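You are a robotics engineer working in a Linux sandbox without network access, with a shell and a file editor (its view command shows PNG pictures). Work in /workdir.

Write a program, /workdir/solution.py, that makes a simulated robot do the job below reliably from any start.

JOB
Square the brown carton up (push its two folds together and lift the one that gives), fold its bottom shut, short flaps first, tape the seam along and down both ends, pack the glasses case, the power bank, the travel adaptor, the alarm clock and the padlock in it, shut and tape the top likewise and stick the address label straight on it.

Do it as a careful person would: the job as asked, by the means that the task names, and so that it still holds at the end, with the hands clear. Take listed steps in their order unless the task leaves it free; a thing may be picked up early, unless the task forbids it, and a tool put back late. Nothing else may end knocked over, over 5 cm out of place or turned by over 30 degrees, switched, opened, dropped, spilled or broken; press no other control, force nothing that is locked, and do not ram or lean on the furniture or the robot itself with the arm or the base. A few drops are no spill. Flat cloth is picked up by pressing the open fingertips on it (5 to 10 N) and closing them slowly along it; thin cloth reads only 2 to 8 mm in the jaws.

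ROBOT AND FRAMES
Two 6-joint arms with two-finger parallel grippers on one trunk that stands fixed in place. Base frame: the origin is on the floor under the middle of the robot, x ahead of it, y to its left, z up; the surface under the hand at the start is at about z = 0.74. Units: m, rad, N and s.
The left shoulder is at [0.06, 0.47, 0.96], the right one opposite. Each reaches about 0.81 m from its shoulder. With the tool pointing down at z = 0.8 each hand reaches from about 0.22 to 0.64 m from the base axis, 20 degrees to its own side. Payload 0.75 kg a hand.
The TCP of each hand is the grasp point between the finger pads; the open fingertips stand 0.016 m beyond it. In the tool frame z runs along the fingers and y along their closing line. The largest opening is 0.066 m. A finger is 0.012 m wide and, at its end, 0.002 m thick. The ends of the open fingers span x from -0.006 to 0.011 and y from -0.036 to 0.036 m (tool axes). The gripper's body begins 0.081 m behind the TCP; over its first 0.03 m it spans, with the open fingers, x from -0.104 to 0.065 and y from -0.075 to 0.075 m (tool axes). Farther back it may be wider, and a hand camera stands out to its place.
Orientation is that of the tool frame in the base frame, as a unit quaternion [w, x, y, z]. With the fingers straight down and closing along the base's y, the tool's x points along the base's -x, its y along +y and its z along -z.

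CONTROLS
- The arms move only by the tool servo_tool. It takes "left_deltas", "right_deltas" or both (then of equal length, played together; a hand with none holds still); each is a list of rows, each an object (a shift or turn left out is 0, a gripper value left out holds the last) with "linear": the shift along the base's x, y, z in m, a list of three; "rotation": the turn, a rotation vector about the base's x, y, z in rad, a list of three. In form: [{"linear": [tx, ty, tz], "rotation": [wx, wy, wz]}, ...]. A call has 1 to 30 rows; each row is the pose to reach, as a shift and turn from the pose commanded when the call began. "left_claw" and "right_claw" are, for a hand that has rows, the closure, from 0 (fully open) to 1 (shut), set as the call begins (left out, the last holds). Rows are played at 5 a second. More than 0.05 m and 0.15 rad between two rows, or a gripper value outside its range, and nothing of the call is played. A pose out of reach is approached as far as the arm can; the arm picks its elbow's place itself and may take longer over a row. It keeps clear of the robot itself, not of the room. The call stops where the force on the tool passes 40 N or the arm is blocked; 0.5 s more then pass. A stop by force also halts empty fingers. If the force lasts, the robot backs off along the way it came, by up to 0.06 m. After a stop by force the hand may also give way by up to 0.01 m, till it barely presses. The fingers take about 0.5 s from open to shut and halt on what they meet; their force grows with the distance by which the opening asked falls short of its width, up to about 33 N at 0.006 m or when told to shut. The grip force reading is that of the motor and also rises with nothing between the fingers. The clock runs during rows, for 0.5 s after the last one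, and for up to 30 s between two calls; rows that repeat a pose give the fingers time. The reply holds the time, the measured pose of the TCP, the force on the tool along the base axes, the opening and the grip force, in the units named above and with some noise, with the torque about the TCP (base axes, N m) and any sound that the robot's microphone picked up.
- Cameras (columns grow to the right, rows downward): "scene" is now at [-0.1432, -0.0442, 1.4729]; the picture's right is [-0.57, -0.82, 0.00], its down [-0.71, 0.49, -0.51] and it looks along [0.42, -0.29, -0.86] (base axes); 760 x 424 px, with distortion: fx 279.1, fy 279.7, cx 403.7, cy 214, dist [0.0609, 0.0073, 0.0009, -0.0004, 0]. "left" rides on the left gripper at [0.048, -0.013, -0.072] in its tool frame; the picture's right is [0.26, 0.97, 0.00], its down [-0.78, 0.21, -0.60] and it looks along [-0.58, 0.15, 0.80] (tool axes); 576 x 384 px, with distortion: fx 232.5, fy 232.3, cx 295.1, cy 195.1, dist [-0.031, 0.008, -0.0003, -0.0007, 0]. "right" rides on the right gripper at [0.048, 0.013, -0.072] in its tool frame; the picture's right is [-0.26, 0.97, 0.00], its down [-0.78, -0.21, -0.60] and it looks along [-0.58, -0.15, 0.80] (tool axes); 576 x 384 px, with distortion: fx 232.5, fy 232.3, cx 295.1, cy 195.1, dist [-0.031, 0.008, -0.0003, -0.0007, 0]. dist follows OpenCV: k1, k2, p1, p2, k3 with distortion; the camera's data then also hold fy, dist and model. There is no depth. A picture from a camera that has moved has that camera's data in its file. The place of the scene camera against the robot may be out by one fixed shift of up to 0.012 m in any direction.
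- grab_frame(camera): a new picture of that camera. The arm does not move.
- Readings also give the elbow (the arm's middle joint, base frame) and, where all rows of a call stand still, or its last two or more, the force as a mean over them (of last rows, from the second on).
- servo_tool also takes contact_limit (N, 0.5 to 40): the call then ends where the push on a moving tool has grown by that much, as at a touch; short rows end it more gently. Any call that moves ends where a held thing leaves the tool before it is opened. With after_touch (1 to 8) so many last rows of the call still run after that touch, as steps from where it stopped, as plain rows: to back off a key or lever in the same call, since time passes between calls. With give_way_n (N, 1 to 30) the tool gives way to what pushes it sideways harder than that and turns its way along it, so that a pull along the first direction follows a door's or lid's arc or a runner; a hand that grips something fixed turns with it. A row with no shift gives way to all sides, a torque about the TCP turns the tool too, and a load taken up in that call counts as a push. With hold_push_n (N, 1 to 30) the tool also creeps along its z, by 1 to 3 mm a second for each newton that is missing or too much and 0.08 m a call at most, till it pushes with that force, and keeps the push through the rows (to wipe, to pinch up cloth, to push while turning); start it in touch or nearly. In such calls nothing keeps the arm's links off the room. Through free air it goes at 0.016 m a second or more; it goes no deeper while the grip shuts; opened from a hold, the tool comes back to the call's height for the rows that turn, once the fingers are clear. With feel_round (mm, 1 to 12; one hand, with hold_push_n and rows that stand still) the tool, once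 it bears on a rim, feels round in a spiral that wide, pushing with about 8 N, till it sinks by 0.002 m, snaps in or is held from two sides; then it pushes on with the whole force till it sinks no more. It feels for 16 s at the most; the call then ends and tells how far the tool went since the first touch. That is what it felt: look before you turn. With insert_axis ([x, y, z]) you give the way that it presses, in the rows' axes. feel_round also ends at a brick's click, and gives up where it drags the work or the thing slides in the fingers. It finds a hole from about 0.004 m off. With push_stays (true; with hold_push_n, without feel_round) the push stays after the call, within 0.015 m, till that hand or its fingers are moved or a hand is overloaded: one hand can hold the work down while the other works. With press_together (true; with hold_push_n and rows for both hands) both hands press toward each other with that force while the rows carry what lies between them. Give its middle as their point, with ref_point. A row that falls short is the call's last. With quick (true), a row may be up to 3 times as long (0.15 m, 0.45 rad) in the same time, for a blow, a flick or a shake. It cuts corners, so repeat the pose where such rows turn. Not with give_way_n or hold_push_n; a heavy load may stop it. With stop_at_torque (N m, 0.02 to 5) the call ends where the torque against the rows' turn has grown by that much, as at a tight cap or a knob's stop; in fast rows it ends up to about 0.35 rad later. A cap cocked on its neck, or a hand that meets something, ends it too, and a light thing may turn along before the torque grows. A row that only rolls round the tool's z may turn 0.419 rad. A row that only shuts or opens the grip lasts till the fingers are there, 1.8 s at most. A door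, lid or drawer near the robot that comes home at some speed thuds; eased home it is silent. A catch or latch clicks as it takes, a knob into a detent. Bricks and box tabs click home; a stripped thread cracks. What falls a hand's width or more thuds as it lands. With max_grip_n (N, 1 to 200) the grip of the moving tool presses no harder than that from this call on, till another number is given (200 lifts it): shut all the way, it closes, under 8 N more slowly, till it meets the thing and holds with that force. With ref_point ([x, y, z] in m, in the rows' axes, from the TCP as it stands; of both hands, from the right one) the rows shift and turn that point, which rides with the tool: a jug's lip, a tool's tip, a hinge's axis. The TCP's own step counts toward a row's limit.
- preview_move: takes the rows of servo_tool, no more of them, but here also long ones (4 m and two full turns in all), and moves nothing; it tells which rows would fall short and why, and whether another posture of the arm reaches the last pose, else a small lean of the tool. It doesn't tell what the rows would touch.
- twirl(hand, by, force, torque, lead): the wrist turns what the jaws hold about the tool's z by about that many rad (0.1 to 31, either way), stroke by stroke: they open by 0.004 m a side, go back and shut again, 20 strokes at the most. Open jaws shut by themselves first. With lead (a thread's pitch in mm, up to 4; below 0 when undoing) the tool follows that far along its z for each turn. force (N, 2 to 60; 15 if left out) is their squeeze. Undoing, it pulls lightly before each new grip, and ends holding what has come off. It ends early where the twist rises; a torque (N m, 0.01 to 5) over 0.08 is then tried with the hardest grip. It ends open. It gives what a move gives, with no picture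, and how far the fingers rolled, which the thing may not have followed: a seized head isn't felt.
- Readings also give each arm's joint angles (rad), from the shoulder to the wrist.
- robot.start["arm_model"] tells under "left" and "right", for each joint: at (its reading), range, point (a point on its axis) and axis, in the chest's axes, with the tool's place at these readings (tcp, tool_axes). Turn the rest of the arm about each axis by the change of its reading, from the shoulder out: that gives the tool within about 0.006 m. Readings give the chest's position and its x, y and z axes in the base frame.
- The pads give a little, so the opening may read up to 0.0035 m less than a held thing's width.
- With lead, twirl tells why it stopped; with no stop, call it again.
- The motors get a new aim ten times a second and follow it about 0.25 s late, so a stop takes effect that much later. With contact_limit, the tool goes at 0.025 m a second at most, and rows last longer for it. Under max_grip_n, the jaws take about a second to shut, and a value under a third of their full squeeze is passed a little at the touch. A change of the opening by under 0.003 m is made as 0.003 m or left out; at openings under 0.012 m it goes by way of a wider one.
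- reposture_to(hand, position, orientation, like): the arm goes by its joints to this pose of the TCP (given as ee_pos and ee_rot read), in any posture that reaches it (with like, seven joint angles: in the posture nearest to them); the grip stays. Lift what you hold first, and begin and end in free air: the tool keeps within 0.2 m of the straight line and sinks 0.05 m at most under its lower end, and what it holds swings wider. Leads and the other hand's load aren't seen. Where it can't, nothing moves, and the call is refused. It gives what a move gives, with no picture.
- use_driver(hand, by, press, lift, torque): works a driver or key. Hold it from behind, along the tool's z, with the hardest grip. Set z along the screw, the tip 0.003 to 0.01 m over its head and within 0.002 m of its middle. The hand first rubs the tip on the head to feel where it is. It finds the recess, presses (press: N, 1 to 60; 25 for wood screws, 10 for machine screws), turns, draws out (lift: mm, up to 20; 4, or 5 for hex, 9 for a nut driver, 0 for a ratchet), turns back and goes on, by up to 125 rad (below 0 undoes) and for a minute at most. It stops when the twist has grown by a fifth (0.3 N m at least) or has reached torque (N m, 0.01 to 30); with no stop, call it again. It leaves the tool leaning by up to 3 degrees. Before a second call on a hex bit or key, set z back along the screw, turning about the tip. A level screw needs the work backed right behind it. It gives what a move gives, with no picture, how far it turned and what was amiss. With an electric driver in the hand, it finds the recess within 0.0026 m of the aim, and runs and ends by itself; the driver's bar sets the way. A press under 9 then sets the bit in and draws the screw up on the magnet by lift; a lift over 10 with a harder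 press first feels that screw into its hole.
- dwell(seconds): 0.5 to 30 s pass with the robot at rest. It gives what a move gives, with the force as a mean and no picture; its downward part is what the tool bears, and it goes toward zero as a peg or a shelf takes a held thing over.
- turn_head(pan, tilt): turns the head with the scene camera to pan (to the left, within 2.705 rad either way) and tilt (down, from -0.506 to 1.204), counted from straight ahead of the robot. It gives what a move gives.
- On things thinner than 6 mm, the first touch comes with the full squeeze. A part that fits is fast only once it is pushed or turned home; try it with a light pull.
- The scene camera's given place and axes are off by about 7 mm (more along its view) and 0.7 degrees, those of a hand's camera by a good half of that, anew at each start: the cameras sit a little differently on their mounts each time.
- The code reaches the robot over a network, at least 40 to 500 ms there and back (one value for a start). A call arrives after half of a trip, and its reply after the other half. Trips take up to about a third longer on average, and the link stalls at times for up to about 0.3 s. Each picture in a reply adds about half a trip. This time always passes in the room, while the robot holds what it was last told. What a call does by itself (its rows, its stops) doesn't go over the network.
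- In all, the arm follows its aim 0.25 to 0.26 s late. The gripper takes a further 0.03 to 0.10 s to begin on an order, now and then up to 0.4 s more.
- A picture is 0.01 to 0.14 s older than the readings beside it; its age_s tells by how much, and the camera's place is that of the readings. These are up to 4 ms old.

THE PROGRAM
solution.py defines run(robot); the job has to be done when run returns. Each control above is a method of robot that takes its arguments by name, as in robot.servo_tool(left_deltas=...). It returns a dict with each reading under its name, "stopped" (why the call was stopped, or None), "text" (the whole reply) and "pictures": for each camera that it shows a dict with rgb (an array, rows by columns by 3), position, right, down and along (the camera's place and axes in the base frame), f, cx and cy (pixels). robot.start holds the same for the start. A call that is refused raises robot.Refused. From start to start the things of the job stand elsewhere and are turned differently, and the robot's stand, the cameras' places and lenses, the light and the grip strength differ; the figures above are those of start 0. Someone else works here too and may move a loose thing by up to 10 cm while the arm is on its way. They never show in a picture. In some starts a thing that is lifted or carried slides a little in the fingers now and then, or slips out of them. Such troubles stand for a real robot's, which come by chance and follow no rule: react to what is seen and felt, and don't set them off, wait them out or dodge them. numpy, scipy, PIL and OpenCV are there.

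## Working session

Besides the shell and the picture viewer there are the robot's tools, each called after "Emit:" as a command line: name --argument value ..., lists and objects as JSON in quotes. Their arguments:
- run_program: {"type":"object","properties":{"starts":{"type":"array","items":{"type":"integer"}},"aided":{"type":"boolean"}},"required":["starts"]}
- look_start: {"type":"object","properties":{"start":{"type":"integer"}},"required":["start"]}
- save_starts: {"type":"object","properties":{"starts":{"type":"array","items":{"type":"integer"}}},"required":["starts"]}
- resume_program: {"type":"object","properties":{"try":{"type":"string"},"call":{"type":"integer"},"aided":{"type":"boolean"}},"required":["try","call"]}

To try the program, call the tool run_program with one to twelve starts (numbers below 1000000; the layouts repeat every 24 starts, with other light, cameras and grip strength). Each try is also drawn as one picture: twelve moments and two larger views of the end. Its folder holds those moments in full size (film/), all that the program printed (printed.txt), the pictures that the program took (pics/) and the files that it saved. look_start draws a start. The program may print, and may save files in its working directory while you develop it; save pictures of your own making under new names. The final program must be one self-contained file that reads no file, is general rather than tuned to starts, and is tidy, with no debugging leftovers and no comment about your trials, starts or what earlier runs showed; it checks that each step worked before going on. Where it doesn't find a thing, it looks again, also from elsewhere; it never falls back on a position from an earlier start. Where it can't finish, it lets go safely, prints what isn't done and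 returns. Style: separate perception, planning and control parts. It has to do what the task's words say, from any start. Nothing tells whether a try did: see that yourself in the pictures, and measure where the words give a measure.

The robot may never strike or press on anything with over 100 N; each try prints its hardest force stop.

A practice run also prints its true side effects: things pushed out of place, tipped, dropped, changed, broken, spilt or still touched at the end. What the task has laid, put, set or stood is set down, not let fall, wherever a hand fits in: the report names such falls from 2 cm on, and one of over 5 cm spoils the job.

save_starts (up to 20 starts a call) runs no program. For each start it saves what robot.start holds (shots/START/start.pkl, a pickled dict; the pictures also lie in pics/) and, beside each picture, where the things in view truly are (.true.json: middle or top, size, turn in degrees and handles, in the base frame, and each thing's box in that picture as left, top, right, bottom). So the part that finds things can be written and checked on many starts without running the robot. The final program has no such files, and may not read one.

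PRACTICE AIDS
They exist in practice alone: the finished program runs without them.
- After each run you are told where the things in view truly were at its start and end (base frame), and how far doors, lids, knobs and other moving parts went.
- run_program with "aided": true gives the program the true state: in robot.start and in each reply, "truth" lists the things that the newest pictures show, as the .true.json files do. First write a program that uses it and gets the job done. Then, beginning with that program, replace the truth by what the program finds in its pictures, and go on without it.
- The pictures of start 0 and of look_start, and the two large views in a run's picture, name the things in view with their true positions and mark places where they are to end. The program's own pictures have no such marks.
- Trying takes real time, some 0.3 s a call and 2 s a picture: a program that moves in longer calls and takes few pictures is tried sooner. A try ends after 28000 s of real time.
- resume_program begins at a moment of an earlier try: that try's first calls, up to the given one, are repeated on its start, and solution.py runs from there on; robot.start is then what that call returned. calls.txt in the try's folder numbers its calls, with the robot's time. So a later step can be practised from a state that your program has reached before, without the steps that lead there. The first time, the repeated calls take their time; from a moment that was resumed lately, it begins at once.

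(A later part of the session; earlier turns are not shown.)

```bash
cd /workdir; cat src/60_*.py src/62_*.py
```

```text
# ======================================================================== the job: getting ready, moving things

class Preparation:
    """The first steps: look round, calibrate, and make room for the carton."""

    def __init__(self, robot):
        self.rig = Rig(robot)
        self.bench = Bench(self.rig)
        self.plan = {}                 # for each stage of the work, the stage and its site
        self.origins = {}              # where the gun and the label's feeder stood at first

    @property
    def carton(self):
        return self.bench.places['carton']

    def attempt(self, step, *arguments, tries=3):
        """Do a step; after trouble, let go and do it again. Every step begins by looking at how things stand."""
        for tries_left in reversed(range(tries)):
            try:
                return step(*arguments)
            except Trouble as trouble:
                print(f'{step.__name__}: {trouble}')
                self.let_go()
                if not tries_left:
                    raise

    def let_go(self):
        """Stop pushing, put back what the hands hold and take them clear."""
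        rig = self.rig
        rig.press(left=ZERO, right=ZERO)
        for side, arm in rig.arms.items():
            if arm.opening < 0.008:
                arm.empty()
            if arm.taken:
                self.set_down(side, *arm.taken)
            else:
                rig.grip(side, max(0.8 - arm.opening / MAX_OPENING, 0), max_grip_n=200)
                rig.back_off(side)
        self.withdraw()
        for side in SIDES:
            rig.reposture(side, AWAY)

    def withdraw(self, *sides):
        """Take the hands out of the scene camera's view."""
        for side in sides or SIDES:
            self.rig.travel(side, AWAY, claw=0)

    def look_round(self):
        rig, bench = self.rig, self.bench
        rig.blocks.update(unknown=Block(BASE, (0, 2), (-2, 2), (0, 0.84)), card=Block(BASE, (0.66, 2), (-2, 2), (0, 1.02)))
        for side, arm in rig.arms.items():
            rig.reposture(side, arm.posture - vec(0, 0.08, 0, 0, 0, 0))
        self.withdraw()
        for pan, tilt in ((-0.25, 0.85), (0.1, 0.95), (-0.6, 0.9), (-0.25, 0.85)):
            rig.call('turn_head', pan=pan, tilt=tilt)
            view = bench.look()
            if bench.table is None:
                bench.table = find_table(view)
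            missing = bench.survey(view)
            if not missing and pan == -0.25:
                del rig.blocks['unknown']
                return
        raise Trouble('not found: ' + ', '.join(missing))

    def calibrate(self):
        rig, bench = self.rig, self.bench
        scene = bench.look()
        bench.survey(scene)
        items = np.mean([bench.places[name].at(0, 0, TABLE_Z) for name in ITEMS], 0)
        targets = {'left': (items + self.carton.at(0, 0.1, TABLE_Z)) / 2, 'right': self.carton.at(0, 0, TABLE_Z)}
        rig.blocks['unknown'] = Block(BASE, (0, 2), (-2, 2), (0, 0.82))
        hands = {side: [] for side in SIDES}
        for side in SIDES:
            for posture in calibration_postures(rig.look(side), targets[side], bench.blocks()):
                rig.travel(side, posture)
                hands[side].append(rig.look(side))
            self.withdraw(side)
        del rig.blocks['unknown']
        if not bench.calibrate(scene, hands):
            raise Trouble('the cameras do not agree')
        bench.survey(bench.look())
        self.origins = {name: bench.places[name] for name in ('gun', 'label')}
        self.plan = plan_sites(bench.table, bench.fixed_blocks(), self.carton, bench.places['label'])

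    def relocate(self, *names):
        """Look for things with the arms out of the way, first round the place where each was last."""
        self.withdraw()
        view = self.bench.look()
        for name in names:
            frame = self.bench.find(name, view, self.bench.places[name]) or self.bench.find(name, view)
            if frame is None:
                raise Trouble(f'the {name} is not to be seen')
            self.bench.note(name, frame)

    def take(self, side, name, hold):
        """Look at an item from close by, grasp it and lift it a little."""
        rig, bench, arm = self.rig, self.bench, self.rig.arms[side]
        frame, width = bench.places[name], ITEMS[name].width
        symmetry = 360 / len(holds(name, True))
        rig.travel(side, frame.pose(grasping(*hold, 0.07)), [frame.pose(grasping(*hold))], claw=0)
        for _ in range(3):
            seen = bench.find(name, bench.look(side), frame)
            if seen is None:
                raise Trouble(f'the {name} is not under the hand')
            seen = Frame(seen.x, seen.y, frame.yaw + wrap(seen.yaw - frame.yaw, symmetry))
            bench.note(name, seen)
            (distance, angle), frame = frame.gap(seen), seen
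            if distance > 0.03 or angle > 35:
                raise Trouble(f'the {name} is not where it was')
            rig.move(**{side: frame.pose(grasping(*hold, 0.05))}, claws={side: max(1 - (width + 0.016) / MAX_OPENING, 0)})
            if distance < 0.006 and angle < 6:
                break
        grasp = frame.pose(grasping(*hold))
        rig.move(0.05, **{side: grasp})
        rig.grip(side, 1, 5, max_grip_n=200)
        if not width - 0.018 < arm.opening < MAX_OPENING - 0.003:
            raise Trouble(f'the fingers missed the {name}')
        block = item_block(name, frame)
        points = frame.world(np.array([(w, 0, TABLE_Z + 0.025) for w in block.centre[0] + vec(-1, 0, 1) * (block.half[0] - 0.02)]))
        arm.held = np.c_[(points - grasp[0]) @ grasp[1], np.full(3, 0.025)]
        arm.taken = name, frame, grasp
        bench.note(name, None)
        rig.move(0.08, **{side: shifted(grasp, 0.055 * Z)})

    def release(self, side):
        arm = self.rig.arms[side]
        if arm.opening < 0.008:
            raise Trouble(f'the {arm.taken[0]} slipped out')
        self.rig.grip(side, max(1 - (arm.opening + 0.016) / MAX_OPENING, 0))
        arm.empty()

    def set_down(self, side, name, frame, grasp):
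        """Put what a hand holds on the table."""
        self.rig.travel(side, shifted(grasp, 0.05 * Z), [grasp], margin=0.01)
        self.rig.move(0.06, **{side: grasp})
        self.release(side)
        self.bench.note(name, frame)
        self.rig.move(0.1, **{side: shifted(grasp, 0.06 * unit(Z - grasp[1][:, 2]))})

    def carry(self, name, wanted):
        """Bring an item to one of the spots that are wanted, or at least to the other hand."""
        bench = self.bench
        _, side, hold, spot = plan_move(name, bench.places[name], wanted, bench.table, bench.blocks(*ITEMS),
                                        bench.loose_blocks(name))
        self.withdraw(SIDES[side == 'left'])
        self.take(side, name, hold)
        self.set_down(side, name, spot, spot.pose(grasping(*hold)))

    def for_packing(self, name, spots, carton):
        """Which spots let the right hand take an item for packing while the carton stands open in this frame."""
        blocks = self.bench.blocks('carton', name) + [Block(carton, (-0.105, 0.105), (-0.132, 0.132), (0, 0.945))]
        return rate_holds('right', name, holds(name, True), spots, self.bench.table, blocks) > 0.7

    def flat_slide(self):
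        return plan_slide(self.carton, self.plan['square'][1], FLAT_PRINT, self.bench.table, self.bench.fixed_blocks())

    def make_room(self):
        """Move the items that lie where the carton or the arms will pass, the easiest first."""
        bench = self.bench
        self.relocate(*ITEMS)
        swept = [stage.swept(site) for stage, site in self.plan.values()]
        swept += [np.c_[frame.world(FLAT_PRINT), np.full(len(FLAT_PRINT), 0.01)] for frame in self.flat_slide()]
        swept = np.concatenate(swept + [gun_stage().swept(bench.places['gun'])])
        for _ in range(4 * len(ITEMS)):
            in_the_way = [name for name in ITEMS if not out_of_the_way(name, bench.places[name].numbers[None], swept)[0]]
            if not in_the_way:
                return
            name = max(in_the_way, key=self.ease)
            plain = [hold for hold in holds(name) if hold[1] in (90, 60) and not hold[2]]
            by_left = rate_holds('left', name, plain, SPOTS, bench.table, bench.blocks(name)) > 0.7
            wanted = np.maximum(3.0 * by_left, 4.0 * self.for_packing(name, SPOTS, self.plan['pack'][1]))
            self.carry(name, wanted * out_of_the_way(name, SPOTS, swept + (0, 0, 0, 0.01)))
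        raise Trouble('items stay in the way')

    def ease(self, name):
        """How easily an item can be taken; those on the left come first, since the others are handed across."""
        frame, loose = self.bench.places[name], self.bench.loose_blocks(name)
        return frame.y + max(rate_hold_here(side, name, hold, frame, self.bench.blocks(*ITEMS), loose) - awkwardness(hold)
                             for side in SIDES for hold in holds(name))


# ======================================================================== the job: erecting the carton

class Erecting(Preparation):
    """From the flat carton to a square tube that stands on the flaps of its top."""

    def suits(self, stage, enough=0.5):
        """Whether the carton lies well enough for a stage of the work."""
        stage, site = self.plan[stage]
        here, best = stage.rate(np.array([self.carton.numbers, site.numbers]), self.bench.table, self.bench.fixed_blocks(), -9)
        return here > min(enough, best - 0.3)

    def find_lying(self, shears=(2, 20, 40, 60, 80, 100, 125), slides=(0, -0.03)):
        """Look at the lying tube; gives its shear."""
        guesses = [(*self.carton.moved(u=u).numbers, shear) for shear in shears for u in slides]
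        _, (shear,), share = self.bench.fit_carton(lying_carton, guesses, (0.02, 0.02, 6, 12), reaches=(16, 10, 6, 3, 2))
        if share < 0.3:
            raise Trouble('the carton is not to be made out')
        return shear

    def find_flat(self):
        self.withdraw()
        frame = find_flat_carton(self.bench.look(), self.bench.table)
        if frame is None:
            raise Trouble('the flat carton is not to be seen')
        self.bench.note('carton', frame, lying_carton(frame, 2))

    def slide_flat(self):
        """Slide the flat carton to where both hands can work on its folds."""
        rig = self.rig
        for _ in range(5):
            self.find_flat()
            if self.suits('square', 0.7):
                return
            frames = self.flat_slide()
            ways = {side: [frame.pose(on_flat_carton(side, frames[0])) for frame in frames] for side in SIDES}
            ways = {side: way for side, way in ways.items() if side == 'right' or rig.reaches(side, way)}
            for side, way in ways.items():
                rig.travel(side, shifted(way[0], 0.04 * Z), way, claw=0)
            rig.move(0.05, **{side: way[0] for side, way in ways.items()})
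            rig.press(**dict.fromkeys(ways, -12 / len(ways) * Z))
            for side, way in ways.items():
                rig.arms[side].push = rig.arms[side].push + 4 / len(ways) * unit(way[-1][0] - way[0][0])
            rig.move(0.06, 0.25, **ways)
            rig.press(**dict.fromkeys(ways, ZERO))
            self.bench.note('carton', frames[-1], lying_carton(frames[-1], 2))
            rig.move(0.1, **{side: shifted(way[-1], 0.05 * Z) for side, way in ways.items()})
        raise Trouble('the flat carton does not slide into place')

    def square(self):
        """Open the tube, and bend it past square until its creases have given enough for it to stay open."""
        effort = 1.0
        for _ in range(5):
            self.withdraw()
            shear = self.find_lying()
            if shear > 80:
                return
            if shear > 50 and not self.suits('square', 0):
                self.shift(self.plan['square'][1], partial(beside_lying, shear))
            elif self.raise_fold(shear, effort):
                self.overbend()
            else:
                effort += 0.15
        raise Trouble('the carton does not stay square')

    def raise_fold(self, shear, effort):
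        """Push the folds together and lift the one that gives; whether the tube opened."""
        rig, frame = self.rig, self.carton
        steps = [(shear, np.interp(shear, *np.array(SQUARING).T[:2]), 0)] + [step for step in SQUARING if step[0] > shear + 3]
        rising = frame.poses(raising_fold(step[0]) for step in steps)
        low, outside, beside = frame.poses([at_low_fold(), at_low_fold(0.02), at_rising_fold(shear, 0.02)])
        rig.travel('right', shifted(beside, 0.04 * Z), rising, claw=1)
        rig.travel('left', shifted(outside, 0.04 * Z), [low], claw=1)
        rig.left.push = -3 * Z
        rig.move(0.05, left=outside, right=beside)
        rig.move(0.03, left=low, right=rising[0])
        for (angle, together, down), last in zip(steps, steps[:1] + steps):
            together *= effort if angle < 20 else 1
            rig.left.push, rig.right.push = -together * frame.U - 3 * Z, together * frame.U - down * Z
            rig.move(0.05, left=low, right=frame.poses(raising_fold(a) for a in np.linspace(last[0], angle, 4)[1:]))
            if angle == 25 and self.find_lying((2, angle)) < 12:
                self.let_go()
                return False
        rig.left.push = ZERO
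        rig.move(0.04, left=frame.pose(LEFT_ASIDE))
        return True

    def overbend(self):
        """Hold the tube far past square while its creases give, and let it come back slowly."""
        rig = self.rig
        self.find_lying((110, 125), (-0.03, -0.06))
        frame = self.carton
        rig.right.push = 2 * frame.U - 7 * Z
        rig.move(0.03, right=frame.poses(at_rising_fold(angle) for angle in (125, 132, 139)))
        rig.wait(20)
        rig.right.push = -2 * Z
        rig.move(0.025, right=frame.poses(at_rising_fold(angle) for angle in (130, 120, 110)))
        rig.right.push = ZERO
        rig.move(0.015, right=frame.poses([at_rising_fold(100), at_rising_fold(90), at_rising_fold(90, 0.04)]))
        rig.move(0.08, right=shifted(rig.right.aim, 0.03 * Z))
        self.bench.note('carton', frame, lying_carton(frame, 60) + lying_carton(frame, 105))

    def shift(self, goal, hold):
        """Slide the carton to a frame between the open hands, whose poses are hold(end, gap)."""
        frames = plan_slide(self.carton, goal, FOOTPRINT, self.bench.table, self.bench.fixed_blocks())
        self.squeeze(frames, [hold] * len(frames), 7)

    def squeeze(self, frames, holds, force, lift=0.0, first=None):
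        """Take the carton between the open hands and carry it through frames, each with its hold(end, gap)."""
        rig, first = self.rig, first or holds[0]
        ways = {side: [frame.pose(hold(end, 0)) for frame, hold in zip(frames, holds)] for side, end in END_OF.items()}
        for side, end in END_OF.items():
            rig.travel(side, frames[0].pose(first(end, 0.035)), ways[side], claw=0)
        rig.move(0.04, **{side: frames[0].pose(first(end, 0)) for side, end in END_OF.items()})
        rig.press(**{side: lift * Z - force * end * frames[0].U for side, end in END_OF.items()})
        for number, frame in enumerate(frames):
            rig.left.push, rig.right.push = lift * Z - force * frame.U, lift * Z + force * frame.U
            rig.move(0.05, **{side: way[number] for side, way in ways.items()})
        rig.blocks['carton'].frame = self.bench.places['carton'] = frames[-1]
        rig.press(left=ZERO, right=ZERO)
        rig.move(0.04, **{side: frames[-1].pose(holds[-1](end, 0.035)) for side, end in END_OF.items()})

    def stand_up(self):
        """Squeeze the square tube between the open hands and turn it onto its end."""
        self.withdraw()
        shear = self.find_lying()
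        frames = frames_between(self.carton.moved(u=-0.12 * cos(shear)), self.plan['stand up'][1], 4)
        holds = [partial(standing_up, *step) for step in STANDING_UP]
        self.squeeze(frames[:1] + frames + frames[-1:], holds, 10, 0.6, partial(standing_up, 0, 0.84))
        self.bench.note('carton', frames[-1], standing_carton(frames[-1], HIGH_TOP))
```

```bash
cd /workdir; cat src/64_*.py src/66_*.py src/68_*.py
```

```text
# ======================================================================== the job: shutting an end

# the flaps' angles (near, left, far, right): open, with the long flaps sprung halfway back, and shut
OPEN, FOLDED, SHUT = (0, 0, 0, 0), (40, 82, 40, 82), (90, 90, 90, 90)
HOLDING_DOWN = 16                      # the push that keeps all four flaps shut


class Shutting(Erecting):
    """Folds the four flaps at the carton's upper end, whose height is `top`, and keeps them held down."""

    def find_standing(self, top, *expected, cameras=('scene',)):
        """Look at the standing carton, whose flaps are expected at one of these sets of angles; gives the angles."""
        _, (shear, *flaps), share = self.bench.fit_carton(
            lambda frame, shear, *upper: standing_carton(frame, top, upper, shear),
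            [(*self.carton.numbers, 90, *flaps) for flaps in expected], (0.02, 0.02, 6, 3, 8, 8, 8, 8), cameras,
            reaches=(16, 10, 6, 3, 2))
        if share < 0.3:
            raise Trouble('the carton is not to be made out')
        return flaps

    def bring(self, stage, top, *expected):
        """Slide the standing carton to where a stage of the work can be done; gives the flaps' angles."""
        for _ in range(4):
            self.withdraw()
            flaps = self.find_standing(top, *expected)
            if self.suits(stage):
                return flaps
            self.shift(self.plan[stage][1], partial(beside_standing, top))
        raise Trouble('the carton does not slide into place')

    def fold_flaps(self, top, stage):
        """Fold the flaps in until they keep their order, with the short ones under the long ones."""
        for _ in range(5):
            near, left, far, right = self.bring(stage, top, OPEN, (0, 55, 0, 55), (0, 78, 40, 78), FOLDED)
            if far < 22:
                self.fold_short_flaps(top, left, right)
                self.pin_short_flaps(top)
                self.find_standing(top, (near, 90, far, 90))
                self.fold_far_flap(top, far)
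            elif near < 22:
                self.fold_near_flap(top, near)
            else:
                return
        raise Trouble('the flaps do not stay folded')

    def fold_short_flaps(self, top, *angles):
        """Fold both short flaps at once. The right one is overbent and let go, the left one stays held."""
        rig, frame = self.rig, self.carton
        runs = {side: np.linspace(first, last, 8) for side, first, last in zip(SIDES, angles, (97, 118))}
        ways = {side: frame.poses(on_short_flap(end, angle, top) for angle in runs[side]) for side, end in END_OF.items()}
        for side, end in END_OF.items():
            rig.travel(side, frame.pose(on_short_flap(end, runs[side][0], top, 0.035)), ways[side], claw=0)
        rig.move(0.05, **{side: way[0] for side, way in ways.items()})
        for number in range(1, 8):
            for side, end in END_OF.items():
                rig.arms[side].push = -6 * flap_axes(end * frame.U, runs[side][number])[1]
            rig.move(0.05, **{side: way[number] for side, way in ways.items()})
        rig.wait(5)
        rig.right.push, rig.left.push = ZERO, -5 * Z
        rig.move(0.06, left=ways['left'][-1], right=frame.poses(
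            [on_short_flap(-1, 95, top), on_short_flap(-1, 70, top), on_short_flap(-1, 70, top, 0.03),
             shifted(on_short_flap(-1, 70, top, 0.03), 0.05 * Z - 0.04 * Y)]))

    def pin_short_flaps(self, top):
        """Hold both short flaps flat with the right hand alone."""
        rig = self.rig
        self.find_standing(top, (0, 97, 0, 70))
        frame = self.carton
        rig.travel('right', frame.pose(fork(top, 0.12, -0.02)), [frame.pose(fork(top, 0))], margin=0.01)
        rig.move(0.06, right=frame.pose(fork(top, 0.04, -0.012)))
        rig.right.push = -3 * Z
        rig.move(0.03, right=frame.poses([fork(top, 0, -0.012), fork(top, 0)]))
        rig.right.push, rig.left.push = -5 * Z, ZERO
        aside = shifted(on_short_flap(1, 90, top, 0.025), 0.11 * Y)
        rig.move(0.05, left=frame.poses([on_short_flap(1, 90, top, 0.015), aside]), right=frame.pose(fork(top, -0.004)))

    def pinch(self, side, angle, top):
        """Take the left corner of the far (+1) or near (-1) flap."""
        rig, frame = self.rig, self.carton
        rig.travel('left', frame.pose(pinching(side, angle, top, 0.165)),
                   frame.poses(pinching(side, a, top) for a in (angle, 50, 78)), claw=0.4, margin=0.015)
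        rig.move(0.05, left=frame.pose(pinching(side, angle, top)))
        rig.grip('left', 1, 6, max_grip_n=20)

    def swing(self, side, angles, top, thrust):
        """Fold a pinched flap; the thrust toward its crease keeps the carton from sliding."""
        for angle in angles:
            along, out = flap_axes(side * self.carton.W, angle)
            self.rig.left.push = -6 * out - thrust * cos(angle) * along
            self.rig.move(0.03, left=self.carton.pose(pinching(side, angle, top)))

    def let_flap_go(self, side, top):
        """Let a pinched flap spring back between the open jaws, once its crease has given."""
        rig = self.rig
        rig.wait(4)
        rig.left.push = rig.left.push / 2
        rig.grip('left', 0.75, 3)
        rig.left.push = ZERO
        rig.move(0.05, left=self.carton.poses([pinching(side, 60, top), pinching(side, 45, top), pinching(side, 45, top, 0.165)]))

    def fold_far_flap(self, top, angle):
        """Fold the far flap over the short ones, which the right hand holds down until it covers them."""
        rig = self.rig
        self.pinch(1, angle, top)
        self.swing(1, np.linspace(angle, 48, 5)[1:], top, 9)
        rig.right.push = ZERO
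        rig.move(0.08, right=self.carton.poses([fork(top, 0.05), shifted(fork(top, 0.14), -0.03 * X),
                                                shifted(fork(top, 0.14, -0.12), -0.03 * X)]))
        self.swing(1, (64, 78), top, 8)
        self.let_flap_go(1, top)

    def fold_near_flap(self, top, angle):
        self.pinch(-1, angle, top)
        self.rig.press(4, left=-12 * Z)
        self.swing(-1, angle + (78 - angle) * vec(0.13, 0.28, 0.45, 0.7, 1), top, 13)
        self.let_flap_go(-1, top)

    def hold_shut(self, top, stage):
        """Press the near flap down with the right hand, then both long flaps with the left, which stays on them."""
        rig = self.rig
        near, _, far, _ = self.bring(stage, top, FOLDED)
        frame = self.carton
        rig.travel('right', frame.pose(pressing_near_flap(near, top, 0.04)), [frame.pose(pressing_near_flap(90, top))], claw=0)
        rig.move(0.05, right=frame.pose(pressing_near_flap(near, top)))
        for angle in np.linspace(near, 90, 4)[1:]:
            rig.right.push = -3 * flap_axes(-frame.W, angle)[1] - 5 * Z
            rig.move(0.04, right=frame.pose(pressing_near_flap(angle, top)))
        rig.press(2, right=-14 * Z)
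        far = self.find_standing(top, (90, 90, far, 90))[2]
        frame, over = self.carton, straddling(far, top, 0.025)
        rig.travel('left', frame.pose(shifted(over, 0.06 * Y + 0.02 * Z)), [frame.pose(straddling(90, top))], claw=0,
                   margin=0.015)
        rig.move(0.05, left=frame.poses([over, straddling(far, top)]))
        for angle in np.linspace(far, 90, 4)[1:]:
            rig.left.push = -6 * flap_axes(frame.W, angle)[1] - 1.5 * Z
            rig.move(0.04, left=frame.pose(straddling(angle, top)))
        rig.press(6, left=-HOLDING_DOWN * Z)
        rig.right.push = ZERO
        rig.move(0.06, right=shifted(rig.right.aim, 0.08 * Z - 0.04 * frame.W))
        self.withdraw('right')
        self.find_standing(top, SHUT)


# ======================================================================== the job: taping an end

HAND_OVER = 9                                      # the place of the seam at which the left hand makes way for the gun
Line = namedtuple('Line', 'frame top')             # the seam, placed as the hand with the gun has to aim for it


class Taping(Shutting):
    """Tapes the seam while the left hand holds the flaps down."""

    def take_gun(self):
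        rig, bench, arm = self.rig, self.bench, self.rig.right
        frame = bench.find('gun', bench.look())
        if frame is None:
            raise Trouble('the tape gun is not to be seen')
        bench.note('gun', frame)
        rig.travel('right', frame.pose(at_gun(back=0.08)), [frame.pose(at_gun())], claw=0)
        rig.move(0.08, right=frame.pose(at_gun(back=0.06)))
        seen = bench.find('gun', bench.look('right'), frame)
        if seen is None or frame.gap(seen)[0] > 0.02 or frame.gap(seen)[1] > 10:
            raise Trouble('the tape gun is not where it was')
        grasp = seen.pose(at_gun())
        rig.move(0.05, right=[seen.pose(at_gun(back=0.03)), grasp])
        rig.grip('right', 1, 6, max_grip_n=200)
        if not 0.014 < arm.opening < 0.028:
            raise Trouble('the fingers missed the tape gun')
        hand = gun_in_hand(GUN_DROOP)
        arm.load, arm.held = (GUN_MASS, (GUN_CENTRE - GUN_GRIP) @ hand), gun_balls()
        arm.push_point = (ROLLER - GUN_GRIP) @ hand
        arm.taken = 'gun', seen, seen.pose(at_gun(GUN_DROOP))
        bench.note('gun', None)
        rig.move(0.08, right=shifted(grasp, 0.1 * Z))

    def sight(self, top):
        """Rest the roller on the near flap and see how it stands to the seam."""
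        rig, arm, beside = self.rig, self.rig.right, self.carton.moved(w=-0.04)
        rig.travel('right', beside.pose(taping(-0.1, 0.05, 15, top)), self.carton.poses(taping_way(top)), margin=0.015)
        arm.push = -3.5 * Z
        rig.move(0.03, right=beside.pose(taping(-0.1, 0.01, 15, top)))
        view, (p, R) = self.bench.look(), arm.pose
        felt = p + R @ arm.push_point
        seam = find_seam(view, self.carton, top) or self.carton
        roller = find_roller(view, felt, R @ gun_in_hand(GUN_DROOP).T)
        arm.push = ZERO
        rig.move(0.06, right=beside.pose(taping(-0.1, 0.04, 15, top)))
        if roller is None:
            raise Trouble('the roller is not to be made out')
        self.bench.note('carton', seam, standing_carton(seam, top, SHUT))
        error = felt - view.on_level(view.project(roller), top + ROLLER_RADIUS)[0]
        print('SIGHT', seam, error @ seam.R)
        return Line(Frame(*(seam.origin + error)[:2], seam.yaw), top + error[2])

    def roll(self, line, steps):
        """Take the roller through steps; the left hand pushes the other way, so that the carton stays."""
        rig = self.rig
        for u, height, tilt, along, up in steps:
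            rig.right.push, rig.left.push = along * line.frame.U + up * Z, rig.left.push * Z - 0.7 * along * line.frame.U
            rig.move(0.03 if along or up else 0.05, 0.4, right=line.frame.pose(taping(u, height, tilt, line.top)), left=rig.left.aim)

    def stick(self, line, place, tries):
        """Press the tape on at a place, if need be harder and a little aside; gives the line on which it took, or None."""
        for aside, harder in ((0, 1), (0, 1.35), (0.007, 1.3), (-0.007, 1.3), (0.013, 1.3), (-0.013, 1.3))[:tries]:
            trial = Line(line.frame.moved(w=aside), line.top)
            if aside:
                self.roll(trial, [place * (1, 1, 1, -0.3, -0.3)])
            self.roll(trial, [place * (1, 1, 1, harder, harder)])
            if self.rig.heard('rip'):
                print('STUCK', place[:2], aside, harder)
                return trial
        return None

    def anchor(self, top):
        """Hold the carton with the left hand on its far left corner, out of the gun's way."""
        self.rig.move(0.06, claws={'left': 0.8}, left=self.carton.poses([anchoring(top, 0.02), anchoring(top)]))
        self.rig.press(3, left=-12 * Z)

    def lay_strip(self, line, top, numbers):
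        """Lay one strip of tape over these places of the seam, and cut it off."""
        rig, taken = self.rig, []
        rig.sounds.clear()
        for number in numbers:
            if number == HAND_OVER and len(numbers) == len(SEAM):
                if not any(taken[2:]):
                    raise Trouble('the tape does not take')
                rig.press(left=ZERO)
                rig.move(0.06, left=shifted(rig.left.aim, 0.025 * Z + 0.02 * self.carton.U))
                self.anchor(top)
            self.roll(line, TAPE_LEADS.get(number, ()) if taken else tape_lead(number))
            taken_along = number in (1, len(SEAM) - 1) and taken and taken[-1]
            taken.append(self.stick(line, TAPE_PLACES[number], 2 if taken_along else 6))
            line = taken[-1] or line
        self.roll(line, tape_cut(numbers[-1]))

    def find_bare(self, top):
        """The places of the shut carton's seam that have no tape; the right hand looks at the wall on its side."""
        rig, frame = self.rig, self.carton
        scene = self.bench.look()
        wall = frame.at(0, -HALF_U, top - 0.02)
        rig.travel('right', viewing_postures(rig.look('right'), wall, -frame.U, (0.18, 0.3), self.bench.blocks())[0])
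        hand = self.bench.look('right')
        self.withdraw('right')
        return [number for number in range(len(SEAM)) if not shows_tape(hand if number < 2 else scene, frame, top, number)]

    def tape_shut(self, top, stage):
        """Hold the flaps shut and tape them, then go over whatever the pictures show bare."""
        rig = self.rig
        for passes_left in reversed(range(4)):
            self.withdraw()
            near, _, far, _ = self.find_standing(top, FOLDED, SHUT)
            sprung = min(near, far) < 75
            bare = range(len(SEAM)) if sprung else self.find_bare(top)
            print('BARE', bare)
            if not bare:
                return
            if not passes_left:
                raise Trouble('the seam stays partly bare')
            if sprung:
                self.hold_shut(top, stage)
            else:
                self.bring(stage, top, SHUT)
                rig.travel('left', self.carton.pose(shifted(anchoring(top, 0.04), 0.04 * Y)), [self.carton.pose(anchoring(top))])
                self.anchor(top)
            self.take_gun()
            line = self.sight(top)
            for strip in np.split(bare, 1 + np.flatnonzero(np.diff(bare) > 1)):
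                self.lay_strip(line, top, strip)
            rig.press(left=ZERO)
            rig.move(0.06, left=shifted(rig.left.aim, 0.04 * Z + 0.06 * self.carton.U))
            self.set_down('right', *rig.right.taken)
# ======================================================================== the job: turning the carton over, packing

class Packing(Taping):
    """Turns the carton onto its taped bottom and puts the items in."""

    def __init__(self, robot):
        super().__init__(robot)
        self.packed = []

    def find_turned(self):
        """How far the carton has been turned over. Its outline is the same every way up, so the tape has to tell."""
        self.withdraw()
        self.find_standing(HIGH_TOP, SHUT)
        view = self.bench.look()
        for angle in (0, 90):
            if sum(shows_tape(view, self.carton, HIGH_TOP, number, angle) for number in range(2, 14)) > 4:
                return angle
        return 180

    def turn_over(self):
        """Squeeze the carton between the open hands and turn it onto its bottom."""
        for _ in range(4):
            angle = self.find_turned()
            if angle == 180:
                return
            if angle == 0:
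                self.bring('turn over', HIGH_TOP, SHUT)
            steps = TURNING_OVER if angle == 0 else ((90, 0.84), (90, 0.88)) + TURNING_OVER[5:]
            frames = frames_between(self.carton.moved(w=-0.05 * sin(angle)), self.plan['pack'][1], len(steps) - 3)
            self.squeeze(frames[:1] + frames + frames[-1:] * 2, [partial(turning_over, *step) for step in steps], 11, 0.6)
        raise Trouble('the carton does not turn over')

    def hold_for_packing(self, name):
        """The hold with which the right hand can take an item where it lies and stow it, or None."""
        frame, fixed, loose = self.bench.places[name], self.bench.blocks(*ITEMS), self.bench.loose_blocks(name)
        rating, hold = max((rate_hold_here('right', name, hold, frame, fixed, loose), hold) for hold in holds(name, True))
        return hold if rating > 0 else None

    def stow(self, name, hold):
        rig, way = self.rig, self.carton.poses(stowing(name))
        self.withdraw('left')
        self.take('right', name, hold)
        rig.travel('right', way[0], way[1:])
        rig.move(0.1, right=way[1:3])
        rig.move(0.04, right=way[3])
        self.release('right')
        self.packed.append(name)
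        rig.move(0.1, right=way[2::-1])

    def pack(self):
        """Stow the items that the right hand reaches, and hand the others across to it."""
        for _ in range(4 * len(ITEMS)):
            waiting = [name for name in ITEMS if name not in self.packed]
            if not waiting:
                return
            self.bring('pack', LOW_TOP, OPEN)
            self.relocate(*waiting)
            ready = [(name, hold) for name in waiting if (hold := self.hold_for_packing(name))]
            if ready:
                self.stow(*ready[0])
            else:
                name = max(waiting, key=self.ease)
                self.carry(name, 4.0 * self.for_packing(name, SPOTS, self.carton))
        raise Trouble('items stay outside the carton')
```

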